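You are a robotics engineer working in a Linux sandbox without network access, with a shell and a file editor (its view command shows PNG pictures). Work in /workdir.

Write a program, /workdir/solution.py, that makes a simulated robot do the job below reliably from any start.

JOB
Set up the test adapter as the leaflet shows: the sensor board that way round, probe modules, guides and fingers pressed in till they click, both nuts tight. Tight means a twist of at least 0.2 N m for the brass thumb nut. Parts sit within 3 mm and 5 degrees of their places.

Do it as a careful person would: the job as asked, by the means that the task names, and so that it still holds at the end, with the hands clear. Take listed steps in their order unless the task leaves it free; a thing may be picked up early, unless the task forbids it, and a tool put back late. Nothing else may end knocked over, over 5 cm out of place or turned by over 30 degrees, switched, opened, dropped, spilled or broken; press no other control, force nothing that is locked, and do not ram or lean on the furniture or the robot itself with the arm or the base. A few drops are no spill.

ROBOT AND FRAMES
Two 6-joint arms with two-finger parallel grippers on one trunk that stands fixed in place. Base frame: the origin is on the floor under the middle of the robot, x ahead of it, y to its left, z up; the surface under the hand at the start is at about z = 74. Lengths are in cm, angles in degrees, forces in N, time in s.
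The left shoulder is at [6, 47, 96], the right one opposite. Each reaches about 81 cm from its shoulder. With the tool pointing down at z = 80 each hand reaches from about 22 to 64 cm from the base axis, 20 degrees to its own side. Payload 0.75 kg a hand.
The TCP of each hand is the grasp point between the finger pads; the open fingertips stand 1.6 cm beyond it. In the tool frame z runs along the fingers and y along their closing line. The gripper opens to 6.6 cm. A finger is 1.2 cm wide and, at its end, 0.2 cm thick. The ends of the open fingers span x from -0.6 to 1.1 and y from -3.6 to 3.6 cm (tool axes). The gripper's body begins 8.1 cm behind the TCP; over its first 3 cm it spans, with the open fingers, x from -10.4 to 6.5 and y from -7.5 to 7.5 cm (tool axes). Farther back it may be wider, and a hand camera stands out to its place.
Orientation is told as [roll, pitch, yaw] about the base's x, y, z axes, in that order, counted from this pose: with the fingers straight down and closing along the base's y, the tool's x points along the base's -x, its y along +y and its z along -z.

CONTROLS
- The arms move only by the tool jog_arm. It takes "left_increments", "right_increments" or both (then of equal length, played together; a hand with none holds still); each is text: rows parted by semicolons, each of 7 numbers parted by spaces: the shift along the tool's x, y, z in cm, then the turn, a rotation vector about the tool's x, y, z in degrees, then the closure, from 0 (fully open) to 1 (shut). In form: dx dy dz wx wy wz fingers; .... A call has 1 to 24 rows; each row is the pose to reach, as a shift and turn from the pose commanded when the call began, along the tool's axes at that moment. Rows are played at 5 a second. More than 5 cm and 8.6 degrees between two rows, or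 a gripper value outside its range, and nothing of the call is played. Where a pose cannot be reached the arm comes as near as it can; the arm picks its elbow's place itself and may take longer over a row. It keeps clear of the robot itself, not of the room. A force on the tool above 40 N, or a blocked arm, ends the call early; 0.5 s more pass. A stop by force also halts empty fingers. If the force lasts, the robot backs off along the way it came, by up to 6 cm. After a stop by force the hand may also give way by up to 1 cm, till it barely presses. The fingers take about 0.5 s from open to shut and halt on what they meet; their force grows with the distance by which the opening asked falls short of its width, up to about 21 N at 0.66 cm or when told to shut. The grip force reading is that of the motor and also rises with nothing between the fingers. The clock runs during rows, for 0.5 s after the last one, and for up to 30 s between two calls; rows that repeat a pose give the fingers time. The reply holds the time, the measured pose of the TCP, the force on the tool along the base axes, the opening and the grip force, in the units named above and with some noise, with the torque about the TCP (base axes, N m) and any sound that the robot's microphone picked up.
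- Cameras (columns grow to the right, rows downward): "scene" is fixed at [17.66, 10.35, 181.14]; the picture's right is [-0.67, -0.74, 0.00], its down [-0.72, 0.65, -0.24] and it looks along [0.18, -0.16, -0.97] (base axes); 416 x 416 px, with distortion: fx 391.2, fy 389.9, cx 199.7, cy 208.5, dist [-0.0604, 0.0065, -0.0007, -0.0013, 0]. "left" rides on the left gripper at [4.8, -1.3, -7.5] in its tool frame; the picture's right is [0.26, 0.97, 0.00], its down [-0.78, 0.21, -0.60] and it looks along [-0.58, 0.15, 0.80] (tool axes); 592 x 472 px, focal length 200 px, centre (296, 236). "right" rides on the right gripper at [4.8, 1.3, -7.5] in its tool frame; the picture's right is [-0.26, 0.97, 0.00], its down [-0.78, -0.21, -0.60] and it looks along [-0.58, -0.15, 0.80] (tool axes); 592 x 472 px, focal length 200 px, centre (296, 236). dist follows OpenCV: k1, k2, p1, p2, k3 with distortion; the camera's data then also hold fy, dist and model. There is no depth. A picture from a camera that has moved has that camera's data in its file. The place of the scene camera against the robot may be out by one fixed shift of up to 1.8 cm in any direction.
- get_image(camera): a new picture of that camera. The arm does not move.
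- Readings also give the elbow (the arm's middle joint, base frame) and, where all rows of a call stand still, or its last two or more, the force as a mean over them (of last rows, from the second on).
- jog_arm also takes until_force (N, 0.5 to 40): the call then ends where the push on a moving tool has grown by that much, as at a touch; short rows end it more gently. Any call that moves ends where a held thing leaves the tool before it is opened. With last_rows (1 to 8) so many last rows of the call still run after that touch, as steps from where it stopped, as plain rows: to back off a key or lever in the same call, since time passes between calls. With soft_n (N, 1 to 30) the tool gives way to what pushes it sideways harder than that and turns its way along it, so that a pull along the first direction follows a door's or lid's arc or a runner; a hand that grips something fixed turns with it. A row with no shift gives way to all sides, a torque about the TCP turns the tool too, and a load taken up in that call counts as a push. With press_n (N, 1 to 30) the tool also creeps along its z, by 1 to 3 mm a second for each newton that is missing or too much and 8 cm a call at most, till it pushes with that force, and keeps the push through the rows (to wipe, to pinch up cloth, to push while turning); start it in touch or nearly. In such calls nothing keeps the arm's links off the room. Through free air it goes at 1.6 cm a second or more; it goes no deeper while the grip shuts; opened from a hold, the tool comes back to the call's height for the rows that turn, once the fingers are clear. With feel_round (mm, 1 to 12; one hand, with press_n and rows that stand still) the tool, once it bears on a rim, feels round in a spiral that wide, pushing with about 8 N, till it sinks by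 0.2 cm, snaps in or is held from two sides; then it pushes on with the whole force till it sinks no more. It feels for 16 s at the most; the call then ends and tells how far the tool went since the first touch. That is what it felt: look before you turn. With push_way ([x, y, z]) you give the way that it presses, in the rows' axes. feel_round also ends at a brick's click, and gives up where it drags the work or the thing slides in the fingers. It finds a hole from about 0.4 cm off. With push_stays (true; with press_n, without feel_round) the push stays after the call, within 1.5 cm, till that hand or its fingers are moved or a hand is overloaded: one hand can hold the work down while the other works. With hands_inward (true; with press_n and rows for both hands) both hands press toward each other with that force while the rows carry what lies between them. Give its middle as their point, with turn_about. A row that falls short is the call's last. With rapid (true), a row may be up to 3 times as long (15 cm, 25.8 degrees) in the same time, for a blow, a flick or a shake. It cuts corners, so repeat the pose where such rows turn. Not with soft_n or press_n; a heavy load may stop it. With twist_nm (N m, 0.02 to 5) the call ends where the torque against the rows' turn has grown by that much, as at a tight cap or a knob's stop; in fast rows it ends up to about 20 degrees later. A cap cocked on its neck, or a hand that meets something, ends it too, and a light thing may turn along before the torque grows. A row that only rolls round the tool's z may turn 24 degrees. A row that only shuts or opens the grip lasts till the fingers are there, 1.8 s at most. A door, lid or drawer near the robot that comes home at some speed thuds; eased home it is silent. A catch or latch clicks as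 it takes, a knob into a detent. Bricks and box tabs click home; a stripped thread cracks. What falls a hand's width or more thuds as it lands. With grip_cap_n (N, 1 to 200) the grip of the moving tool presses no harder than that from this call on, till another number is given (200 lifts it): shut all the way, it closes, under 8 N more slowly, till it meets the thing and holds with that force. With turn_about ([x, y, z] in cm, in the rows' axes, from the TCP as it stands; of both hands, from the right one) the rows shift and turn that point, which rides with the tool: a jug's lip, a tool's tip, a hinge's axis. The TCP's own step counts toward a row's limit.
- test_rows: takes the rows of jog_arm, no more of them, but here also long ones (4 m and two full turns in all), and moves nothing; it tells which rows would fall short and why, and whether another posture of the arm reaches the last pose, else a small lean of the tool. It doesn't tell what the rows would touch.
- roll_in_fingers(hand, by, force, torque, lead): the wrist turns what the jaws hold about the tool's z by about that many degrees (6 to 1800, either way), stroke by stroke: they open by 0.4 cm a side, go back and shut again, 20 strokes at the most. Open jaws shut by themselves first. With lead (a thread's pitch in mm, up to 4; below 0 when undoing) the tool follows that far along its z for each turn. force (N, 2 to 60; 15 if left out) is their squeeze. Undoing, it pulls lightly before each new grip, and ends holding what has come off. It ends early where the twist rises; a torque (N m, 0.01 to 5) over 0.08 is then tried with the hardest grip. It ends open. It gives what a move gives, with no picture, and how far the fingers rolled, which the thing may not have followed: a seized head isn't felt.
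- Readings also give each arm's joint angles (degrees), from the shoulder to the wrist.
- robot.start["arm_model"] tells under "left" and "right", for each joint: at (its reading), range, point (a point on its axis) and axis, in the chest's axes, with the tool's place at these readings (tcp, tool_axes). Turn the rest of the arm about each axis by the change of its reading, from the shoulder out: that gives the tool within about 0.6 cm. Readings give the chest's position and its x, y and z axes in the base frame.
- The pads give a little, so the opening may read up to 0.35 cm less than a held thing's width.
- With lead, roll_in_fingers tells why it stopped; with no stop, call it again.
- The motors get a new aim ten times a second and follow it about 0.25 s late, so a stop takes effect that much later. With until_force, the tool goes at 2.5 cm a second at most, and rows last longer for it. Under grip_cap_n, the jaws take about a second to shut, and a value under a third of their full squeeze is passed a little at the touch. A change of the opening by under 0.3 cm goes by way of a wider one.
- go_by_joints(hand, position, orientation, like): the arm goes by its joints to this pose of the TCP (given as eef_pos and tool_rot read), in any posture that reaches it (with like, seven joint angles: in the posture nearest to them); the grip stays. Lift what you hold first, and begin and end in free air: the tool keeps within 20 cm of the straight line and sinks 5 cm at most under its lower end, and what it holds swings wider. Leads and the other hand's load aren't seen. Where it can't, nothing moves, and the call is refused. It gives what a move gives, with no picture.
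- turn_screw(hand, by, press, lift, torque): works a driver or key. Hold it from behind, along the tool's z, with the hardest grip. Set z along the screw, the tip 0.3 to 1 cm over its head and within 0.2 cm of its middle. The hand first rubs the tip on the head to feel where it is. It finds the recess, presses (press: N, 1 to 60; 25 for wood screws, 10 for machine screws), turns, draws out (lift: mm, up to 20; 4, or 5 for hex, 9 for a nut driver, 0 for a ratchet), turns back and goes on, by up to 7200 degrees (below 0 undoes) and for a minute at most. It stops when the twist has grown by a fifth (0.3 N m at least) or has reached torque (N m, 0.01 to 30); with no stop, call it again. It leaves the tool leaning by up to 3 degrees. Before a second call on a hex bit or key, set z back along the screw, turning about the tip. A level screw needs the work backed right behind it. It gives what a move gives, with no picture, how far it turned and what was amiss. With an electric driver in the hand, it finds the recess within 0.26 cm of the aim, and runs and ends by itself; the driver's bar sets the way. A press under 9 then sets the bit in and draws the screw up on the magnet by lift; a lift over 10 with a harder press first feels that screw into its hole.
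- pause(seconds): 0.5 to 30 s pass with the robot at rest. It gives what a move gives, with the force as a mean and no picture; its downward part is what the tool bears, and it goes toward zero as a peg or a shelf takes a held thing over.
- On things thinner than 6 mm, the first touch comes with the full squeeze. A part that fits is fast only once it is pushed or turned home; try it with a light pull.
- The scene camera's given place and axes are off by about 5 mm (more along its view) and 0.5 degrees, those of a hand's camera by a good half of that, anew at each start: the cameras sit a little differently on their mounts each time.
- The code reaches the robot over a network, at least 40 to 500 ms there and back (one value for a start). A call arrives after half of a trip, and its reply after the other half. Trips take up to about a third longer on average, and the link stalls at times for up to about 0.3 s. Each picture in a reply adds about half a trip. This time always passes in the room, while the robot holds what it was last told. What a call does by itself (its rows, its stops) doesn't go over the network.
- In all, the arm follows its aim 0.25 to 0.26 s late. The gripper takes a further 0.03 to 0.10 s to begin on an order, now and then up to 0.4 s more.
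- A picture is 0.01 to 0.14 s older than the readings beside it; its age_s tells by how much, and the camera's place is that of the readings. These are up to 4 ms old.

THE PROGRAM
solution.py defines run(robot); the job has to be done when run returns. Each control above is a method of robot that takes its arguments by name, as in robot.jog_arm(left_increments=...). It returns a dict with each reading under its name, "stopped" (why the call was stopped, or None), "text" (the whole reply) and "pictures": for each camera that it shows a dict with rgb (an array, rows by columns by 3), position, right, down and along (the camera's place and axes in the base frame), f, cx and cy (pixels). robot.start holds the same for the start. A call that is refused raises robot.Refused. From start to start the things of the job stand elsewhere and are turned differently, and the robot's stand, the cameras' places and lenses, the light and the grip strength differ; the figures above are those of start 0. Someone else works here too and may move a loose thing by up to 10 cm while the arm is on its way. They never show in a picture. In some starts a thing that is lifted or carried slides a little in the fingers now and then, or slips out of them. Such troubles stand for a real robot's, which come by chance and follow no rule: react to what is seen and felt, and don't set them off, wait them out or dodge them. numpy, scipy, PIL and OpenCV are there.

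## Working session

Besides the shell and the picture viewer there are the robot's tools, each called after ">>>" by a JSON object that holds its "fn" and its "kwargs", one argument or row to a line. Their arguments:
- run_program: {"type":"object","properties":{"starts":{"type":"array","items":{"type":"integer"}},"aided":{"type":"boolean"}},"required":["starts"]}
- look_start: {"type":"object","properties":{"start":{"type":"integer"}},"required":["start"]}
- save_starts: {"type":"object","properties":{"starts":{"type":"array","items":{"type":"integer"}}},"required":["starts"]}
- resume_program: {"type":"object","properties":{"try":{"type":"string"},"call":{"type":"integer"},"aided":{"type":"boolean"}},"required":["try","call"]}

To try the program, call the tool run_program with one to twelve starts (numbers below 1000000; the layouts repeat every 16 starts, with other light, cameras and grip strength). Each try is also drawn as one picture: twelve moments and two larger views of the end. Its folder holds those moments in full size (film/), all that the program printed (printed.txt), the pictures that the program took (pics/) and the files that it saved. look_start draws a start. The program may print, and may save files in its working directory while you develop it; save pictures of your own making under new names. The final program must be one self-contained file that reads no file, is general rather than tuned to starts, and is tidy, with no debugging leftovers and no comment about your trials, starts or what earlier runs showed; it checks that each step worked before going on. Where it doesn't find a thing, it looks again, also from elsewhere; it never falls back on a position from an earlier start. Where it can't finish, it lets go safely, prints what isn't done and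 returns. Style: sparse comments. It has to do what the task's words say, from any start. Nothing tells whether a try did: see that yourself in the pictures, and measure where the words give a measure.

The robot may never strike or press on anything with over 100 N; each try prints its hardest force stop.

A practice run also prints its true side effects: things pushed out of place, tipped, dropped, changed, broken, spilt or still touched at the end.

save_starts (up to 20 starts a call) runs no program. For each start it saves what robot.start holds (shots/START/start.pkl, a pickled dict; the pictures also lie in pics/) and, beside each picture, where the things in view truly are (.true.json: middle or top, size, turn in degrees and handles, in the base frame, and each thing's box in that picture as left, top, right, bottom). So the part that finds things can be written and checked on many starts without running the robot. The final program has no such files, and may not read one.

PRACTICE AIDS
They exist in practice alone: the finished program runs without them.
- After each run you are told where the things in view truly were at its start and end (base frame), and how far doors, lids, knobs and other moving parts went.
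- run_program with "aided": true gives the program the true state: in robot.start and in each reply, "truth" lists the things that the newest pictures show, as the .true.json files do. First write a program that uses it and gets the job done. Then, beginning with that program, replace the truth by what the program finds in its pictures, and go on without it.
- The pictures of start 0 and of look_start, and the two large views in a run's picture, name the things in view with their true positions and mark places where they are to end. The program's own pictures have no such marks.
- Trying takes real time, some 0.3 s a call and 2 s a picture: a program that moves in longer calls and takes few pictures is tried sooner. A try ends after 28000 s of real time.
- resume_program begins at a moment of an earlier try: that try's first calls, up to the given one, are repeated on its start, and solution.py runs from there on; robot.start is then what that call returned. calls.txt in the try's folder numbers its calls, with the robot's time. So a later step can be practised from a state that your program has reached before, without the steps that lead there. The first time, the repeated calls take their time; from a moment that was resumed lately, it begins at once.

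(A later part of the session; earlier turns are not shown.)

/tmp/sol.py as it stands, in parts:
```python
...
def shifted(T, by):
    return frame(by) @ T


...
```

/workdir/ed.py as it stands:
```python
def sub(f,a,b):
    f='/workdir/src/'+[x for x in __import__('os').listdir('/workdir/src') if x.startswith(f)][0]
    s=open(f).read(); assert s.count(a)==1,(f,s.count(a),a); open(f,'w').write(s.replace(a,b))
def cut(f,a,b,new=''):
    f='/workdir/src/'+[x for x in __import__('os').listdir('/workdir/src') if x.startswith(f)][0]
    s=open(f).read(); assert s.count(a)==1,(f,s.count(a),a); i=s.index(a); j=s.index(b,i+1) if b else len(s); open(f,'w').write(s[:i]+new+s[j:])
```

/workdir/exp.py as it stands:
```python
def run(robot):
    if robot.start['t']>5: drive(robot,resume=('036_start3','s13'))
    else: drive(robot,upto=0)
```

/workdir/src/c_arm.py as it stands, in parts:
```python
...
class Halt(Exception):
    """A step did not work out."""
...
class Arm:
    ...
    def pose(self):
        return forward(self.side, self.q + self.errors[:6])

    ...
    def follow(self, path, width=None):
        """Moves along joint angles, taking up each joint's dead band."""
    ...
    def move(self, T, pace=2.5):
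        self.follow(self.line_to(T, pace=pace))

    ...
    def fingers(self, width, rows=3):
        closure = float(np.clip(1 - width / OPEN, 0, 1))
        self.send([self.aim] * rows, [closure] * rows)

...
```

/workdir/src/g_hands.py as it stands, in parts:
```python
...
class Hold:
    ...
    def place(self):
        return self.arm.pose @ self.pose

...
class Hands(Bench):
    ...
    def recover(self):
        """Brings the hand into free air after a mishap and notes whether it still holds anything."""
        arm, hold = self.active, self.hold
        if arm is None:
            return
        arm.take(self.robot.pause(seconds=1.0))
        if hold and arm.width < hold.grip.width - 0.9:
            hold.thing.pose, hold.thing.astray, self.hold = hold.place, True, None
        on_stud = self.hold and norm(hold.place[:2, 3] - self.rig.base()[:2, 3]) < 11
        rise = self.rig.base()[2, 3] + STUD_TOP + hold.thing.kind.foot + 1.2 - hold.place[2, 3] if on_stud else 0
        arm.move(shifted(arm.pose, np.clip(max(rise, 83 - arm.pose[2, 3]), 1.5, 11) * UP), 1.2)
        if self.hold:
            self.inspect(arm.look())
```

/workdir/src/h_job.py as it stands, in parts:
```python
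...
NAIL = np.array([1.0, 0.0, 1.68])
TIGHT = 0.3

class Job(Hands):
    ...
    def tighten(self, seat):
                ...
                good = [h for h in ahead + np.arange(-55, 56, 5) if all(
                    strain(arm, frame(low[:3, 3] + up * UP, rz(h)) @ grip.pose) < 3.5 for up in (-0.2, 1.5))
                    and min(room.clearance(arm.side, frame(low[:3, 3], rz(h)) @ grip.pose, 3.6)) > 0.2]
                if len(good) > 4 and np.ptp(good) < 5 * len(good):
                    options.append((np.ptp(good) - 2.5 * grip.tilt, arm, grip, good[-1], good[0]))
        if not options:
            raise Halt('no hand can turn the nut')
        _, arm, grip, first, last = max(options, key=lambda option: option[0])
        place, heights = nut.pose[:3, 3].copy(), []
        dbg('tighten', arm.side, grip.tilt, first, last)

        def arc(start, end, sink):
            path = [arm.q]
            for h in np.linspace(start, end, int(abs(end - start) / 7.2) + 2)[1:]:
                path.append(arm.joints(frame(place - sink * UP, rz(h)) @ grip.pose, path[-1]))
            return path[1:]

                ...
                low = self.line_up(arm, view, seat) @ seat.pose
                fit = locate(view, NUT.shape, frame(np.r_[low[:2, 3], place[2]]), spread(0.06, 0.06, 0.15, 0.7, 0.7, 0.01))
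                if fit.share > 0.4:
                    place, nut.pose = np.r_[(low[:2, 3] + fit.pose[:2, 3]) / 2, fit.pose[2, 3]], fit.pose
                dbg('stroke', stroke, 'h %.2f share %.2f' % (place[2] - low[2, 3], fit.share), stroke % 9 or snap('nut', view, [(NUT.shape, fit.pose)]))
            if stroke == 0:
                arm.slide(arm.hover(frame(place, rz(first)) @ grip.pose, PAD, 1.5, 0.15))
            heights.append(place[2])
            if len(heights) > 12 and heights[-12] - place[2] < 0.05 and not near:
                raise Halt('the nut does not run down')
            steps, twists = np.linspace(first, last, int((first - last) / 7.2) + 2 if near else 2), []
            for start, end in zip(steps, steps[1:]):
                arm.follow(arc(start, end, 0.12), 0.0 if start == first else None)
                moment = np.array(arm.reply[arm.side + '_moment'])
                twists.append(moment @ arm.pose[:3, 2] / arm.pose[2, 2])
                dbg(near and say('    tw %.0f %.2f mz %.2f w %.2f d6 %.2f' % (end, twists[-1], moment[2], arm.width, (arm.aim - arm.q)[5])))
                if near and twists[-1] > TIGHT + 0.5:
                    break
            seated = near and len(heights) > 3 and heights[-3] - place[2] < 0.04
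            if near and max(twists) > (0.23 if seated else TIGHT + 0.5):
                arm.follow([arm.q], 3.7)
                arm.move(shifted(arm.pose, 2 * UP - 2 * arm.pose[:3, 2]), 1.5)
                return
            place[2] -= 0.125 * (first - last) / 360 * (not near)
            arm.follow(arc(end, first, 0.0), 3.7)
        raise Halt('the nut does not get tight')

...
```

```bash
cd /workdir; ls runs/037_start3; cat runs/037_start3/printed.txt | tail -20
```

```text
calls.txt
ck_s14.pkl
ck_s15.pkl
ck_s16.pkl
ck_s17.pkl
ck_s18.pkl
ck_s19.pkl
film
film.png
log.pkl
obs.log
out.txt
pics
printed.txt
s
solution.py
```

```bash
cd /workdir; cat ed.py; python3 - <<'E'
from ed import *
cut('h_job',"            steps, twists = np.linspace(first","            place[2] -= 0.125",
'''            steps = np.linspace(first, last, int((first - last) / 14) + 2 if near else 2)
            for start, end in zip(steps, steps[1:]):
                arm.follow(arc(start, end, 0.12), 0.0 if start == first else None)
                twists.append(arm.reply[arm.side + '_moment'] @ arm.pose[:3, 2] / arm.pose[2, 2])
            peaks.append(near * (max(twists[1 - len(steps):]) - np.median(twists)))
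            dbg(near and say('    tw', np.array(twists[1 - len(steps):]), 'peak %.2f' % peaks[-1], arm.width))
            if sum(peak > TIGHT for peak in peaks[-3:]) > 1:
                arm.follow([arm.q], 3.7)
                arm.move(shifted(arm.pose, 2 * UP - 2 * arm.pose[:3, 2]), 1.5)
                return
''')
sub('h_job',"place, heights = nut.pose[:3, 3].copy(), []","place, heights, twists, peaks = nut.pose[:3, 3].copy(), [], [], []")
sub('h_job',"TIGHT = 0.3","TIGHT = 0.26")
sub('h_job',"""            if len(heights) > 12 and heights[-12] - place[2] < 0.05 and not near:
                raise Halt('the nut does not run down')
""","""            if len(heights) > 12 and heights[-12] - place[2] < 0.05:
                break
""")
sub('h_job',"arm.follow(arc(end, first, 0.0), 3.7)","arm.follow(arc(last, first, 0.0), 3.7)")
E
sed -n '/def tighten/,/def fetch/p' src/h_job.py | tail -36; echo "def run(robot): drive(robot)" > exp.py
```

```text
def sub(f,a,b):
    f='/workdir/src/'+[x for x in __import__('os').listdir('/workdir/src') if x.startswith(f)][0]
    s=open(f).read(); assert s.count(a)==1,(f,s.count(a),a); open(f,'w').write(s.replace(a,b))
def cut(f,a,b,new=''):
    f='/workdir/src/'+[x for x in __import__('os').listdir('/workdir/src') if x.startswith(f)][0]
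    s=open(f).read(); assert s.count(a)==1,(f,s.count(a),a); i=s.index(a); j=s.index(b,i+1) if b else len(s); open(f,'w').write(s[:i]+new+s[j:])
            for h in np.linspace(start, end, int(abs(end - start) / 7.2) + 2)[1:]:
                path.append(arm.joints(frame(place - sink * UP, rz(h)) @ grip.pose, path[-1]))
            return path[1:]

        T = frame(place, rz(first)) @ grip.pose
        arm.fingers(3.7, 1)
        self.go(arm, shifted(T, 2.5 * UP))
        for stroke in range(int(4500 / (first - last))):
            near = place[2] - low[2, 3] < 0.27
            if stroke % 3 == 0 or near:
                view = arm.look()
                low = self.line_up(arm, view, seat) @ seat.pose
                fit = locate(view, NUT.shape, frame(np.r_[low[:2, 3], place[2]]), spread(0.06, 0.06, 0.15, 0.7, 0.7, 0.01))
                if fit.share > 0.4:
                    place, nut.pose = np.r_[(low[:2, 3] + fit.pose[:2, 3]) / 2, fit.pose[2, 3]], fit.pose
                dbg('stroke', stroke, 'h %.2f share %.2f' % (place[2] - low[2, 3], fit.share), stroke % 9 or snap('nut', view, [(NUT.shape, fit.pose)]))
            if stroke == 0:
                arm.slide(arm.hover(frame(place, rz(first)) @ grip.pose, PAD, 1.5, 0.15))
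            heights.append(place[2])
            if len(heights) > 12 and heights[-12] - place[2] < 0.05:
                break
            steps = np.linspace(first, last, int((first - last) / 14) + 2 if near else 2)
            for start, end in zip(steps, steps[1:]):
                arm.follow(arc(start, end, 0.12), 0.0 if start == first else None)
                twists.append(arm.reply[arm.side + '_moment'] @ arm.pose[:3, 2] / arm.pose[2, 2])
            peaks.append(near * (max(twists[1 - len(steps):]) - np.median(twists)))
            dbg(near and say('    tw', np.array(twists[1 - len(steps):]), 'peak %.2f' % peaks[-1], arm.width))
            if sum(peak > TIGHT for peak in peaks[-3:]) > 1:
                arm.follow([arm.q], 3.7)
                arm.move(shifted(arm.pose, 2 * UP - 2 * arm.pose[:3, 2]), 1.5)
                return
            place[2] -= 0.125 * (first - last) / 360 * (not near)
            arm.follow(arc(last, first, 0.0), 3.7)
        raise Halt('the nut does not get tight')

    def fetch(self, seat):
```

```bash
cd /workdir; python3 - <<'E'
from ed import *
sub('h_job',"""            near = place[2] - low[2, 3] < 0.27
""","""            stalled = len(heights) > 6 and heights[-6] - place[2] < 0.08
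            near = place[2] - low[2, 3] < (0.5 if stalled else 0.27)
""")
sub('g_hands',"""        on_stud = self.hold and""","""        if hold is None and arm.closure == 1 and arm.width > 0.4:
            arm.fingers(arm.width + 1)
        on_stud = self.hold and""")
E
cat solution.py; cat src/b_vision.py src/b_wcolour.py
```

```text
for _n in ('harness','exp'): exec(compile(open('/workdir/%s.py'%_n).read(),'/workdir/%s.py'%_n,'exec'))


# ------------------------------------------------------- edge-based vision

class Shape:
    """A part as the camera sees it: edges to match and solids that hide them."""

    def __init__(self):
        self.lines, self.rings, self.rods, self.boxes, self.drums = [], [], [], [], []

    def line(self, a, b, weight=1.0):
        self.lines.append(np.r_[a, b, weight])
        return self

    def rect(self, centre, size, z, weight=1.0):
        corners = [(centre[0] + i * size[0] / 2, centre[1] + j * size[1] / 2, z)
                   for i, j in ((-1, -1), (1, -1), (1, 1), (-1, 1))]
        for k in range(4):
            self.line(corners[k], corners[k - 1], weight)
        return self

    def solid(self, centre, size, z0, z1):
        self.boxes.append(np.array([[centre[0] - size[0] / 2, centre[1] - size[1] / 2, z0],
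                                    [centre[0] + size[0] / 2, centre[1] + size[1] / 2, z1]]))
        return self

    def box(self, centre, size, z0, z1, top=1.0, sides=1.0, foot=1.0):
        if top:
            self.rect(centre, size, z1, top)
        if foot:
            self.rect(centre, size, z0, foot)
        for i in (-1, 1) if sides else ():
            for j in (-1, 1):
                x, y = centre[0] + i * size[0] / 2, centre[1] + j * size[1] / 2
                self.line((x, y, z0), (x, y, z1), sides)
        return self.solid(centre, size, z0, z1)

    def ring(self, centre, radius, z, weight=1.0):
        self.rings.append(np.r_[centre, z, radius, weight])
        return self

    def drum(self, centre, radius, z0, z1, top=1.0, sides=1.0, foot=1.0, flare=0.0):
        if top:
            self.ring(centre, radius + flare, z1, top)
        if foot:
            self.ring(centre, radius, z0, foot)
        if sides:
            self.rods.append(np.r_[centre, z0, z1, radius, flare, sides])
        self.drums.append(np.r_[centre, z0, z1, radius])
        return self

    def add(self, other, at=(0, 0, 0), weight=1.0):
        x, y, z = at
        if weight:
            self.lines += [(v + [x, y, z, x, y, z, 0]) * [1, 1, 1, 1, 1, 1, weight] for v in other.lines]
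            self.rings += [(v + [x, y, z, 0, 0]) * [1, 1, 1, 1, weight] for v in other.rings]
            self.rods += [(v + [x, y, z, z, 0, 0, 0]) * [1, 1, 1, 1, 1, 1, weight] for v in other.rods]
        self.boxes += [v + [x, y, z] for v in other.boxes]
        self.drums += [v + [x, y, z, z, 0] for v in other.drums]
        return self

    def samples(self, eye, pitch):
        """Edge points, tangents and weights, about pitch radians apart as seen from the eye."""
        lines = list(self.lines)
        for x, y, z0, z1, r, flare, w in self.rods:
            d, level = eye[:2] - (x, y), r + flare * (eye[2] - z0) / (z1 - z0)
            if norm(d) > abs(level) * 1.05:
                for s in (-1, 1):
                    a = np.arctan2(d[1], d[0]) + s * np.arccos(level / norm(d))
                    out = np.array([np.cos(a), np.sin(a)])
                    lines.append(np.r_[(x, y) + r * out, z0, (x, y) + (r + flare) * out, z1, w])
        out = []
        if lines:
            L = np.array(lines)
            a, d = L[:, :3], L[:, 3:6] - L[:, :3]
            sight = a + d / 2 - eye
            span = np.linalg.norm(np.cross(d, sight), axis=1) / (sight ** 2).sum(1)
            count = np.clip((span / pitch).astype(int), 0, 60)
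            k = np.repeat(np.arange(len(L)), count)
            t = (np.arange(len(k)) - np.repeat(np.cumsum(count) - count, count) + 0.75) / (count[k] + 0.5)
            out.append(np.c_[a[k] + d[k] * t[:, None], d[k] / np.linalg.norm(d[k], axis=1)[:, None], L[k, 6]])
        for x, y, z, r, w in self.rings:
            n = int(np.clip(2 * np.pi * r / norm(eye - (x, y, z)) / pitch, 8, 80))
            c, s = np.cos(np.arange(n) * 2 * np.pi / n), np.sin(np.arange(n) * 2 * np.pi / n)
            out.append(np.c_[x + r * c, y + r * s, np.full(n, z), -s, c, np.zeros(n), np.full(n, w)])
        out = np.vstack(out)
        return out[:, :3], out[:, 3:6], out[:, 6]

    def hides(self, eye, points, grow):
        """Which points lie behind the solids, grown by that much."""
        ray = points - eye
        ray = np.where(np.abs(ray) < 1e-9, 1e-9, ray)
        hidden = np.zeros(len(points), bool)
        if self.boxes:
            B = np.array(self.boxes)
            t0 = (B[:, None, 0] - grow - eye) / ray
            t1 = (B[:, None, 1] + grow - eye) / ray
            enter, leave = np.minimum(t0, t1).max(2), np.maximum(t0, t1).min(2)
            hidden |= ((enter < leave) & (enter < 1) & (leave > 0)).any(0)
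        for x, y, z0, z1, r in self.drums:
            o = eye[:2] - (x, y)
            a, b = (ray[:, :2] ** 2).sum(1), ray[:, :2] @ o
            root = np.sqrt(np.maximum(b * b - a * (o @ o - (r + grow) ** 2), 0))
            t0, t1 = (z0 - grow - eye[2]) / ray[:, 2], (z1 + grow - eye[2]) / ray[:, 2]
            enter = np.maximum((-b - root) / a, np.minimum(t0, t1))
            leave = np.minimum((-b + root) / a, np.maximum(t0, t1))
            hidden |= (enter < leave) & (enter < 1) & (leave > 0)
        return hidden


class View:
    """One picture; pose is the camera's frame (right, down, along)."""

    def __init__(self, picture):
        self.rgb = np.ascontiguousarray(picture['rgb'][:, :, :3])
        self.image = cv2.GaussianBlur(self.rgb.astype(np.float32), (0, 0), 0.6)
        self.light = cv2.GaussianBlur((self.rgb.astype(np.float32) / 255) ** 2.2, (0, 0), 0.6)
        self.focal = np.array([picture['f'], picture.get('fy', picture['f'])], float)
        self.centre = np.array([picture['cx'], picture['cy']], float) - 0.5
        self.dist = picture.get('dist')
        u, _, vt = np.linalg.svd(np.array([picture['right'], picture['down'], picture['along']], float).T)
        self.pose = frame(picture['position'], u @ vt)
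        self.free = np.zeros(self.rgb.shape[:2], np.uint8)
        self.free[3:-3, 3:-3] = 1

    def pixels(self, local):
        xy = local[..., :2] / np.maximum(local[..., 2:], 0.3)
        if self.dist is not None:
            k1, k2, p1, p2, k3 = self.dist
            x, y = np.clip(xy[..., 0], -1.2, 1.2), np.clip(xy[..., 1], -1.2, 1.2)
            r2 = x * x + y * y
            k = 1 + r2 * (k1 + r2 * (k2 + r2 * k3))
            xy = np.stack([x * k + 2 * p1 * x * y + p2 * (r2 + 2 * x * x),
                           y * k + p1 * (r2 + 2 * y * y) + 2 * p2 * x * y], -1)
        return xy * self.focal + self.centre

    def project(self, points):
        return self.pixels(apply(inv(self.pose), points))

    def sees(self, uv):
        h, w = self.free.shape
        uv = np.rint(uv).astype(int)
        return self.free[np.clip(uv[..., 1], 0, h - 1), np.clip(uv[..., 0], 0, w - 1)] > 0


def read(image, uv):
    uv = np.asarray(uv, np.float32)
    return cv2.remap(image, uv[..., 0], uv[..., 1], cv2.INTER_LINEAR, borderMode=cv2.BORDER_REPLICATE)


class Fit:
    """A fitted pose, its information matrix, and how well the picture bears it out."""

    def __init__(self, pose, info, share, count):
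        self.pose, self.info, self.share, self.count = pose, info, share, count


def visible_edges(view, shape, T, others=(), pitch=4.0):
    eye = apply(inv(T), view.pose[:3, 3])
    points, tangents, weights = shape.samples(eye, pitch / view.focal[0])
    local = apply(inv(view.pose) @ T, points)
    keep = (local[:, 2] > 1.5) & view.sees(view.pixels(local))
    points, tangents, weights = points[keep], tangents[keep], weights[keep]
    keep = ~shape.hides(eye, points, -0.025)
    for other, place in others:
        keep &= ~other.hides(apply(inv(place), view.pose[:3, 3]), apply(inv(place) @ T, points), 0.08)
    return points[keep], tangents[keep], weights[keep]


def edge_normals(view, C, points, tangents):
    uv = view.pixels(apply(C, points))
    along = view.pixels(apply(C, points + 0.02 * tangents)) - uv
    along /= np.maximum(np.linalg.norm(along, axis=1), 1e-9)[:, None]
    return uv, along[:, ::-1] * [1, -1]


def edge_offsets(view, uv, normals, reach):
    """Distance to the likeliest image edge along each normal, and its strength.

    The lens blurs light, not pixel values, so an edge lies where the light changes fastest.
    """
    steps = np.arange(-reach - 2, reach + 2.01, 0.5)
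    spots = uv[:, None] + steps[None, :, None] * normals[:, None]
    side = (normals[:, ::-1] * [1, -1])[:, None] * 1.3
    light = sum(read(view.light, spots + k * side) for k in (-1, 0, 1)) / 3
    g = np.sqrt(((light[:, 4:] - light[:, :-4]) ** 2).mean(2)) * view.sees(spots[:, 2:-2])
    level = ((light[:, 5:-1] + light[:, 1:-5]).mean(2) / 2 + 1e-4) ** (1 / 2.2)
    size = g[:, 1:-1] * 58 / (level + 0.02) ** 1.2 / (0.35 + 1.7 * level)
    peak = (g[:, 1:-1] >= g[:, :-2]) & (g[:, 1:-1] > g[:, 2:]) & (g[:, :-2] > 0) & (g[:, 2:] > 0)
    merit = peak * size / (size + 8) * np.exp(-0.5 * (steps[3:-3] / (0.7 * reach)) ** 2)
    k, n = merit.argmax(1), np.arange(len(g))
    a, b, c = g[n, k], g[n, k + 1], g[n, k + 2]
    offset = steps[k + 3] + 0.25 * np.clip((a - c) / np.minimum(a - 2 * b + c, -1e-9), -1, 1)
    return offset, np.where(merit.max(1) > 0, np.clip((size[n, k] - 1.2) / 4, 0, 1), 0)


def edge_jacobian(view, C, points, normals):
    """Change of the edge offsets per cm and degree along the shape's own axes."""
    local = apply(C, points)
    n = normals * view.focal
    g = np.c_[n, -(n * local[:, :2]).sum(1) / local[:, 2]] / local[:, 2:] @ C[:3, :3]
    return np.c_[g, np.radians(np.cross(points, g))]


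def refine(view, shape, T, prior, info, others=(), reaches=(6, 4, 3, 2, 2)):
    """Pulls the shape onto the picture's edges; prior and info say what was known."""
    share, count, total = 0.0, 0, info
    for reach in reaches:
        points, tangents, weights = visible_edges(view, shape, T, others)
        if len(points) < 6:
            return Fit(T, info, 0.0, 0)
        C = inv(view.pose) @ T
        uv, normals = edge_normals(view, C, points, tangents)
        offset, strength = edge_offsets(view, uv, normals, reach)
        J = edge_jacobian(view, C, points, normals)
        back, step = between(T, prior), np.zeros(6)
        for scale in (reach, reach / 2, max(reach / 4, 0.6), max(reach / 4, 0.6)):
            w = 0.7 * weights * strength / (1 + ((offset - J @ step) / scale) ** 2) ** 2
            total = J.T @ (J * w[:, None]) + info
            step = np.linalg.solve(total, J.T @ (w * offset) + info @ back)
        T = nudge(T, step)
        hit = weights * strength * np.exp(-0.5 * ((offset - J @ step) / 0.8) ** 2)
        share, count = float(hit.sum() / weights.sum()), float(hit.sum())
    return Fit(T, total, share, count)


def spread(*sigmas):
    return np.diag(1 / np.square(np.hstack(sigmas).astype(float)))


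def carried(info, D):
    """Information about a frame, told along the axes of the frame D within it."""
    R, p = D[:3, :3], D[:3, 3]
    A = np.zeros((6, 6))
    A[:3, :3] = A[3:, 3:] = R
    A[:3, 3:] = np.radians(np.cross(p, R.T).T)
    return A.T @ info @ A


def edge_field(view):
    """Per direction, how well an edge of that direction is borne out near each pixel."""
    if not hasattr(view, 'field'):
        dx, dy = (cv2.Sobel(view.image, cv2.CV_32F, i, 1 - i, scale=1 / 8) for i in (1, 0))
        xx, xy, yy = (dx * dx).mean(2), (dx * dy).mean(2), (dy * dy).mean(2)
        size = np.sqrt(xx + yy) / (0.35 + view.image.mean(2) / 150)
        angle = 0.5 * np.arctan2(2 * xy, xx - yy)
        strength = np.clip((size - 1.2) / 5, 0, 1)
        view.field = np.array([
            cv2.GaussianBlur(cv2.dilate((strength * np.cos(angle - k * np.pi / 12) ** 12).astype(np.float32),
                                        np.ones((3, 3), np.uint8)), (0, 0), 1.2) for k in range(12)])
        view.field[:, view.free == 0] = 0.3
    return view.field


def locate(view, shape, prior, info, others=(), tries=3):
    """Searches the prior's range for the pose whose edges match best, then refines it."""
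    points, tangents, weights = visible_edges(view, shape, prior, others, pitch=6.0)
    if len(points) < 6:
        return Fit(prior, info, 0.0, 0)
    field, rng = edge_field(view), np.random.default_rng(1)
    pick = rng.permutation(len(points))[:160]
    points, tangents, weights = points[pick], tangents[pick], weights[pick]
    C = inv(view.pose) @ prior
    normals = edge_normals(view, C, points, tangents)[1]
    bins = np.rint(np.arctan2(normals[:, 1], normals[:, 0]) * 12 / np.pi).astype(int) % 12
    root = np.linalg.cholesky(np.linalg.inv(info))

    def merit(z):
        steps = z @ root.T
        turns = Rotation.from_rotvec(steps[:, 3:], degrees=True).as_matrix()
        uv = np.rint(view.pixels(apply(C, points @ turns.transpose(0, 2, 1) + steps[:, None, :3]))).astype(int)
        found = field[bins, np.clip(uv[..., 1], 0, field.shape[1] - 1), np.clip(uv[..., 0], 0, field.shape[2] - 1)]
        return found @ weights / weights.sum() - 0.004 * (z ** 2).sum(1)

    z = np.vstack([np.zeros(6), rng.normal(size=(1500, 6))])
    z = z[np.argsort(-merit(z))[:24]]
    for width in (0.4, 0.3, 0.2, 0.12, 0.07):
        trial = z[:, None] + width * rng.normal(size=(len(z), 40, 6))
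        trial[:, 0] = z
        scores = merit(trial.reshape(-1, 6)).reshape(len(z), -1)
        z = trial[np.arange(len(z)), scores.argmax(1)][np.argsort(-scores.max(1))]
    starts = [prior]
    for candidate in z:
        T = nudge(prior, root @ candidate)
        gaps = [np.abs(view.project(apply(T, points)) - view.project(apply(S, points))).mean() for S in starts]
        if min(gaps) > 1.5 and len(starts) <= tries:
            starts.append(T)
    fits = [refine(view, shape, T, prior, info, others, (5, 3, 2, 2)) for T in starts]
    return max(fits, key=lambda f: f.share * min(1.0, f.count / max(g.count for g in fits) + 0.2 if f.count else 0)
               - 0.003 * between(prior, f.pose) @ info @ between(prior, f.pose))


# ----------------------------------------------------- colour-based vision
# Colours are told against the green mat, which takes out the light and the camera's cast.

HUES = {'red': (-6, 0.35), 'brown': (-43, 0.25), 'orange': (-42, 0.6), 'yellow': (-79, 0.38), 'green': (-149, 0.48),
        'blue': (117, 0.26)}


def step_up(value, low, high):
    return np.clip((value - low) / (high - low), 0, 1)


def shade(view, colour):
    """How much each pixel looks like that colour."""
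    if not hasattr(view, 'tones'):
        log = np.log(view.image + 8)
        some = log[::4, ::4].reshape(-1, 3)
        green = (some[:, 1] > some[:, 0] + 0.12) & (some[:, 1] > some[:, 2] - 0.02) & (some[:, 1] > 3.9)
        log -= np.median(some[green], 0) if green.sum() > 50 else np.log([112, 145, 122]).astype(np.float32)
        view.tones, view.shades = (log[..., 0] - log[..., 1], log[..., 2] - log[..., 1], log.mean(2)), {}
    if colour not in view.shades:
        red, blue, light = view.tones
        depth = np.hypot(red - 0.23, blue - 0.14)
        if colour in HUES:
            hue, least = HUES[colour]
            off = wrap(np.degrees(np.arctan2(blue - 0.14, red - 0.23)) - hue)
            likeness = step_up(depth, 0.7 * least, 1.2 * least) * step_up(np.abs(off), 30, 15)
        elif colour == 'mat':
            likeness = step_up(np.hypot(red, blue), 0.17, 0.1) * step_up(light, -0.9, -0.65)
        elif colour == 'black':
            likeness = step_up(light, -0.3, -0.6) * step_up(depth, 0.3, 0.18)
        else:
            likeness = step_up(light, *((0.0, 0.25) if colour == 'white' else (-0.75, -0.5))) * step_up(depth, 0.21, 0.13)
        view.shades[colour] = np.where(view.free > 0, likeness, 0.3).astype(np.float32)
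    return view.shades[colour]


def tint(view, colour, points):
    """The mean likeness to a colour at the points (last but one axis)."""
    uv = view.project(points)
    flat = uv.reshape(-1, uv.shape[-2], 2)
    found = [read(shade(view, colour), part) for part in np.array_split(flat, len(flat) // 30000 + 1)]
    return np.vstack(found).mean(1).reshape(uv.shape[:-2])


def patch(centre, size, z, count=(3, 3)):
    xs, ys = (c + s * ((np.arange(n) + 0.5) / n - 0.5) for c, s, n in zip(centre, size, count))
    return corners(xs, ys, (z,))


def rim(centre, size, z, count=16):
    turn = (np.arange(count) + 0.5) * 2 * np.pi / count
    way = np.c_[np.cos(turn), np.sin(turn)]
    return np.c_[centre + way / np.abs(way).max(1)[:, None] * size / 2, np.full(count, z)]


def likeness(view, spots, places, turn):
    """How well a pattern of coloured spots, turned like that, fits at each of the places."""
    total = 0.0
    for colour, points, weight in spots:
        found = tint(view, colour, places[:, None] + points @ turn.T)
        total = total + (weight * found if weight > 0 else -weight * (1 - found))
    return total / sum(abs(weight) for _, _, weight in spots)


def hunt(view, spots, area, z, yaws, count=1):
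    """The poses in an area (middle, half size) at which a pattern fits best, with their scores."""
    colour, points, _ = spots[0]
    size = np.ptp(points[:, :2], axis=0).max()
    pitch = float(np.clip(size / 7, 0.35, 1.2))
    places = corners(*(np.arange(c - h, c + h + 1e-6, pitch) for c, h in zip(*area)), (z,))
    places = places[tint(view, colour, places[:, None] + np.vstack([points[::3] @ rz(a).T for a in (0, 60, 120)])) > 0.2]
    if not len(places):
        return []
    scores = np.array([likeness(view, spots, places, rz(yaw)) for yaw in yaws])
    found, around = [], corners((-1, 0, 1), (-1, 0, 1), (0,))
    while len(found) < count and scores.max() > 0.35:
        i, k = np.unravel_index(scores.argmax(), scores.shape)
        place, yaw, turn = places[k], yaws[i], np.ptp(yaws[:2]) / 2
        for scale in (0.6, 0.4, 0.25, 0.15):
            near, turns = place + around * pitch * scale, yaw + turn * scale * np.array([0, -2, 2])
            tried = np.array([likeness(view, spots, near, rz(a)) for a in turns])
            i, k = np.unravel_index(tried.argmax(), tried.shape)
            place, yaw = near[k], turns[i]
        found.append((float(tried.max()), frame(place, rz(yaw))))
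        scores[:, np.linalg.norm(places - place, axis=1) < max(1.6, size / 2)] = 0
    return found
```

>>> {"fn": "run_program", "kwargs": {
  "starts": [1,4,6,9]
}}

```text
start 1: the program ran to its end; ended at 292 s after 171 calls; force stops 0; side effects: ta probe0 is still touched; picture: runs/038_start1/film.png
truly, at the start (base frame, cm): white board carrier middle [42.4, 26.4, 75.8], turned -72.0 degrees; green sensor board middle [50.8, 29.2, 76.0], turned -72.0 degrees; brown bridge bar middle [58.3, 31.7, 75.7], turned -72.0 degrees; short black sleeve middle [43.1, -0.3, 74.9], turned -94.0 degrees; tall silver sleeve middle [44.1, 4.3, 75.5], turned -103.0 degrees; short black sleeve middle [49.7, -2.2, 74.9], turned -84.0 degrees; tall silver sleeve middle [43.5, -12.8, 75.5], turned -51.0 degrees; red probe module middle [48.3, -26.5, 76.1], turned -124.0 degrees; blue probe module middle [42.9, -34.4, 76.1], turned -124.0 degrees; yellow probe module middle [53.1, -29.7, 76.1], turned -124.0 degrees; yellow probe module middle [50.4, -33.7, 76.1], turned -124.0 degrees; red probe module middle [45.6, -30.4, 76.1], turned -124.0 degrees; blue probe module middle [40.2, -38.4, 76.1], turned -124.0 degrees; black board guide middle [47.7, -37.7, 75.7], turned -124.0 degrees; brass thumb nut middle [64.0, -37.1, 74.7], turned -87.0 degrees; black board guide middle [44.9, -41.6, 75.7], turned -124.0 degrees
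truly, at the end (base frame, cm): white board carrier middle [42.4, 26.4, 75.8], turned -72.0 degrees; green sensor board middle [50.8, 29.2, 76.0], turned -72.0 degrees; brown bridge bar middle [58.3, 31.7, 75.7], turned -72.0 degrees; short black sleeve middle [43.1, -0.3, 74.9], turned -94.0 degrees; tall silver sleeve middle [44.1, 4.3, 75.5], turned -103.0 degrees; short black sleeve middle [49.7, -2.2, 74.9], turned -84.0 degrees; tall silver sleeve middle [43.5, -12.8, 75.5], turned -51.0 degrees; red probe module middle [23.0, -55.0, 97.5], turned -116.0 degrees; blue probe module middle [42.8, -34.5, 76.1], turned -124.0 degrees; yellow probe module middle [53.0, -29.7, 76.1], turned -124.0 degrees; yellow probe module middle [50.3, -33.7, 76.1], turned -124.0 degrees; red probe module middle [45.5, -30.5, 76.1], turned -124.0 degrees; blue probe module middle [40.1, -38.4, 76.1], turned -124.0 degrees; black board guide middle [47.6, -37.7, 75.7], turned -124.0 degrees; brass thumb nut middle [64.0, -37.1, 74.7], turned -87.0 degrees; black board guide middle [44.9, -41.7, 75.7], turned -124.0 degrees
red probe module: the right arm was stopped while it pushed
red probe module: the right arm was stopped on its way
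red probe module: the right arm was stopped on its way
red probe module: the right arm was stopped on its way
red probe module: the right arm was stopped on its way
red probe module: the right arm was stopped on its way
red probe module: the right arm was stopped on its way
red probe module: the right arm was stopped on its way
red probe module: the right arm was stopped on its way
STOPPED the red probe module could not be fitted
the right arm was stopped on its way

start 4: the program ran to its end; ended at 724 s after 404 calls; force stops 0; side effects: none; picture: runs/038_start4/film.png
truly, at the start (base frame, cm): white board carrier middle [50.4, 26.3, 75.8], turned -98.0 degrees; green sensor board middle [59.1, 25.2, 76.0], turned -98.0 degrees; brown bridge bar middle [66.9, 24.1, 75.7], turned -98.0 degrees; short black sleeve middle [46.4, 4.3, 74.9], turned -74.0 degrees; tall silver sleeve middle [57.6, 12.0, 75.5], turned -126.0 degrees; short black sleeve middle [50.5, -8.8, 74.9], turned -120.0 degrees; tall silver sleeve middle [43.8, -13.9, 75.5], turned -85.0 degrees; red probe module middle [41.9, -20.2, 76.1], turned -118.0 degrees; blue probe module middle [37.3, -28.7, 76.1], turned -118.0 degrees; yellow probe module middle [47.0, -23.0, 76.1], turned -118.0 degrees; yellow probe module middle [44.7, -27.2, 76.1], turned -118.0 degrees; red probe module middle [39.6, -24.4, 76.1], turned -118.0 degrees; blue probe module middle [35.1, -32.9, 76.1], turned -118.0 degrees; black board guide middle [42.4, -31.4, 75.7], turned -118.0 degrees; brass thumb nut middle [58.3, -29.0, 74.7], turned -77.0 degrees; black board guide middle [40.2, -35.6, 75.7], turned -118.0 degrees
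truly, at the end (base frame, cm): white board carrier middle [50.4, 26.3, 75.8], turned -98.0 degrees; green sensor board middle [59.1, 25.2, 76.0], turned -98.0 degrees; brown bridge bar middle [66.9, 24.1, 75.7], turned -98.0 degrees; short black sleeve middle [46.4, 4.3, 74.9], turned -74.0 degrees; tall silver sleeve middle [57.6, 12.0, 75.5], turned -126.0 degrees; short black sleeve middle [50.5, -8.8, 74.9], turned -120.0 degrees; tall silver sleeve middle [43.8, -13.9, 75.5], turned -85.0 degrees; red probe module middle [31.7, -23.0, 74.7], turned -48.0 degrees; blue probe module middle [37.3, -28.7, 76.1], turned -118.0 degrees; yellow probe module middle [47.0, -23.0, 76.1], turned -118.0 degrees; yellow probe module middle [44.7, -27.2, 76.1], turned -118.0 degrees; red probe module middle [39.6, -24.5, 76.1], turned -118.0 degrees; blue probe module middle [35.1, -32.9, 76.1], turned -118.0 degrees; black board guide middle [42.4, -31.4, 75.7], turned -118.0 degrees; brass thumb nut middle [58.3, -29.0, 74.7], turned -77.0 degrees; black board guide middle [40.2, -35.7, 75.7], turned -118.0 degrees
red probe module: the right arm was stopped while it pushed
red probe module: the right arm was stopped on its way
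red probe module: the red probe module does not click
red probe module: the right arm was stopped on its way
red probe module: the red probe module has left the fingers
red probe module: the grip on the red probe module went wrong
red probe module: the right arm was stopped on its way
red probe module: the grip on the red probe module went wrong
red probe module: the right arm was stopped on its way
STOPPED the red probe module could not be fitted

start 6: the program ran to its end; ended at 655 s after 400 calls; force stops 4, the hardest at 40 N; side effects: none; picture: runs/038_start6/film.png
truly, at the start (base frame, cm): white board carrier middle [54.4, 28.7, 75.8], turned -88.0 degrees; green sensor board middle [63.2, 29.1, 76.0], turned -88.0 degrees; brown bridge bar middle [71.1, 29.4, 75.7], turned -88.0 degrees; short black sleeve middle [43.3, 1.5, 74.9], turned -115.0 degrees; tall silver sleeve middle [48.4, 6.7, 75.5], turned -58.0 degrees; short black sleeve middle [50.4, -2.1, 74.9], turned -51.0 degrees; tall silver sleeve middle [39.5, -4.7, 75.5], turned -86.0 degrees; red probe module middle [44.0, -22.3, 76.1], turned -73.0 degrees; blue probe module middle [46.7, -31.5, 76.1], turned -73.0 degrees; yellow probe module middle [49.5, -20.6, 76.1], turned -73.0 degrees; yellow probe module middle [50.9, -25.2, 76.1], turned -73.0 degrees; red probe module middle [45.3, -26.9, 76.1], turned -73.0 degrees; blue probe module middle [48.1, -36.1, 76.1], turned -73.0 degrees; black board guide middle [52.3, -29.8, 75.7], turned -73.0 degrees; brass thumb nut middle [73.4, -33.7, 74.7], turned -104.0 degrees; black board guide middle [53.7, -34.4, 75.7], turned -73.0 degrees
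truly, at the end (base frame, cm): white board carrier middle [54.4, 28.7, 75.8], turned -88.0 degrees; green sensor board middle [63.2, 29.1, 76.0], turned -88.0 degrees; brown bridge bar middle [71.1, 29.4, 75.7], turned -88.0 degrees; short black sleeve middle [43.3, 1.5, 74.9], turned -115.0 degrees; tall silver sleeve middle [48.4, 6.7, 75.5], turned -58.0 degrees; short black sleeve middle [50.4, -2.1, 74.9], turned -51.0 degrees; tall silver sleeve middle [39.5, -4.7, 75.5], turned -86.0 degrees; red probe module middle [46.8, -10.2, 75.6], turned 91.0 degrees; blue probe module middle [46.7, -31.5, 76.1], turned -73.0 degrees; yellow probe module middle [49.5, -20.6, 76.1], turned -73.0 degrees; yellow probe module middle [50.9, -25.2, 76.1], turned -73.0 degrees; red probe module middle [45.3, -26.9, 76.1], turned -73.0 degrees; blue probe module middle [48.1, -36.1, 76.1], turned -73.0 degrees; black board guide middle [52.3, -29.8, 75.7], turned -73.0 degrees; brass thumb nut middle [73.4, -33.7, 74.7], turned -104.0 degrees; black board guide middle [53.7, -34.4, 75.7], turned -73.0 degrees
red probe module: the red probe module does not click
red probe module: the right arm was stopped on its way
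red probe module: the red probe module does not click
red probe module: the right arm was stopped on its way
red probe module: the red probe module has left the fingers
red probe module: the red probe module does not click
red probe module: the right arm was stopped on its way
red probe module: the red probe module does not click
red probe module: the right arm was stopped on its way
STOPPED the red probe module could not be fitted

start 9: the program ran to its end; ended at 818 s after 418 calls; force stops 1, the hardest at 40 N; side effects: none; picture: runs/038_start9/film.png
truly, at the start (base frame, cm): white board carrier middle [49.2, 18.5, 75.8], turned -74.0 degrees; green sensor board middle [57.7, 20.8, 76.0], turned -74.0 degrees; brown bridge bar middle [65.3, 22.9, 75.7], turned -74.0 degrees; short black sleeve middle [45.5, -11.3, 74.9], turned -73.0 degrees; tall silver sleeve middle [51.2, 2.8, 75.5], turned -90.0 degrees; short black sleeve middle [46.0, 3.4, 74.9], turned -55.0 degrees; tall silver sleeve middle [56.6, -21.1, 75.5], turned -76.0 degrees; red probe module middle [42.8, -20.1, 76.1], turned -124.0 degrees; blue probe module middle [37.4, -28.0, 76.1], turned -124.0 degrees; yellow probe module middle [47.6, -23.4, 76.1], turned -124.0 degrees; yellow probe module middle [44.9, -27.3, 76.1], turned -124.0 degrees; red probe module middle [40.1, -24.1, 76.1], turned -124.0 degrees; blue probe module middle [34.7, -32.0, 76.1], turned -124.0 degrees; black board guide middle [42.2, -31.3, 75.7], turned -124.0 degrees; brass thumb nut middle [56.7, -30.8, 74.7], turned -78.0 degrees; black board guide middle [39.5, -35.3, 75.7], turned -124.0 degrees
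truly, at the end (base frame, cm): white board carrier middle [49.2, 18.5, 75.8], turned -74.0 degrees; green sensor board middle [57.7, 20.8, 76.0], turned -74.0 degrees; brown bridge bar middle [65.3, 22.9, 75.7], turned -74.0 degrees; short black sleeve middle [45.5, -11.3, 74.9], turned -73.0 degrees; tall silver sleeve middle [51.2, 2.8, 75.5], turned -90.0 degrees; short black sleeve middle [46.0, 3.4, 74.9], turned -55.0 degrees; tall silver sleeve middle [56.6, -21.1, 75.5], turned -76.0 degrees; red probe module middle [34.3, -18.0, 74.7], turned -119.0 degrees; blue probe module middle [37.4, -28.1, 76.1], turned -124.0 degrees; yellow probe module middle [47.6, -23.4, 76.1], turned -124.0 degrees; yellow probe module middle [44.9, -27.4, 76.1], turned -124.0 degrees; red probe module middle [40.1, -24.2, 76.1], turned -124.0 degrees; blue probe module middle [34.7, -32.1, 76.1], turned -124.0 degrees; black board guide middle [42.2, -31.4, 75.7], turned -124.0 degrees; brass thumb nut middle [56.7, -30.8, 74.7], turned -78.0 degrees; black board guide middle [39.5, -35.3, 75.7], turned -124.0 degrees
red probe module: the right arm was stopped on its way
red probe module: the right arm was stopped on its way
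red probe module: the grip on the red probe module went wrong
red probe module: the grip on the red probe module went wrong
red probe module: the right arm was stopped on its way
red probe module: the grip on the red probe module went wrong
red probe module: the grip on the red probe module went wrong
red probe module: the grip on the red probe module went wrong
red probe module: the grip on the red probe module went wrong
STOPPED the red probe module could not be fitted
```

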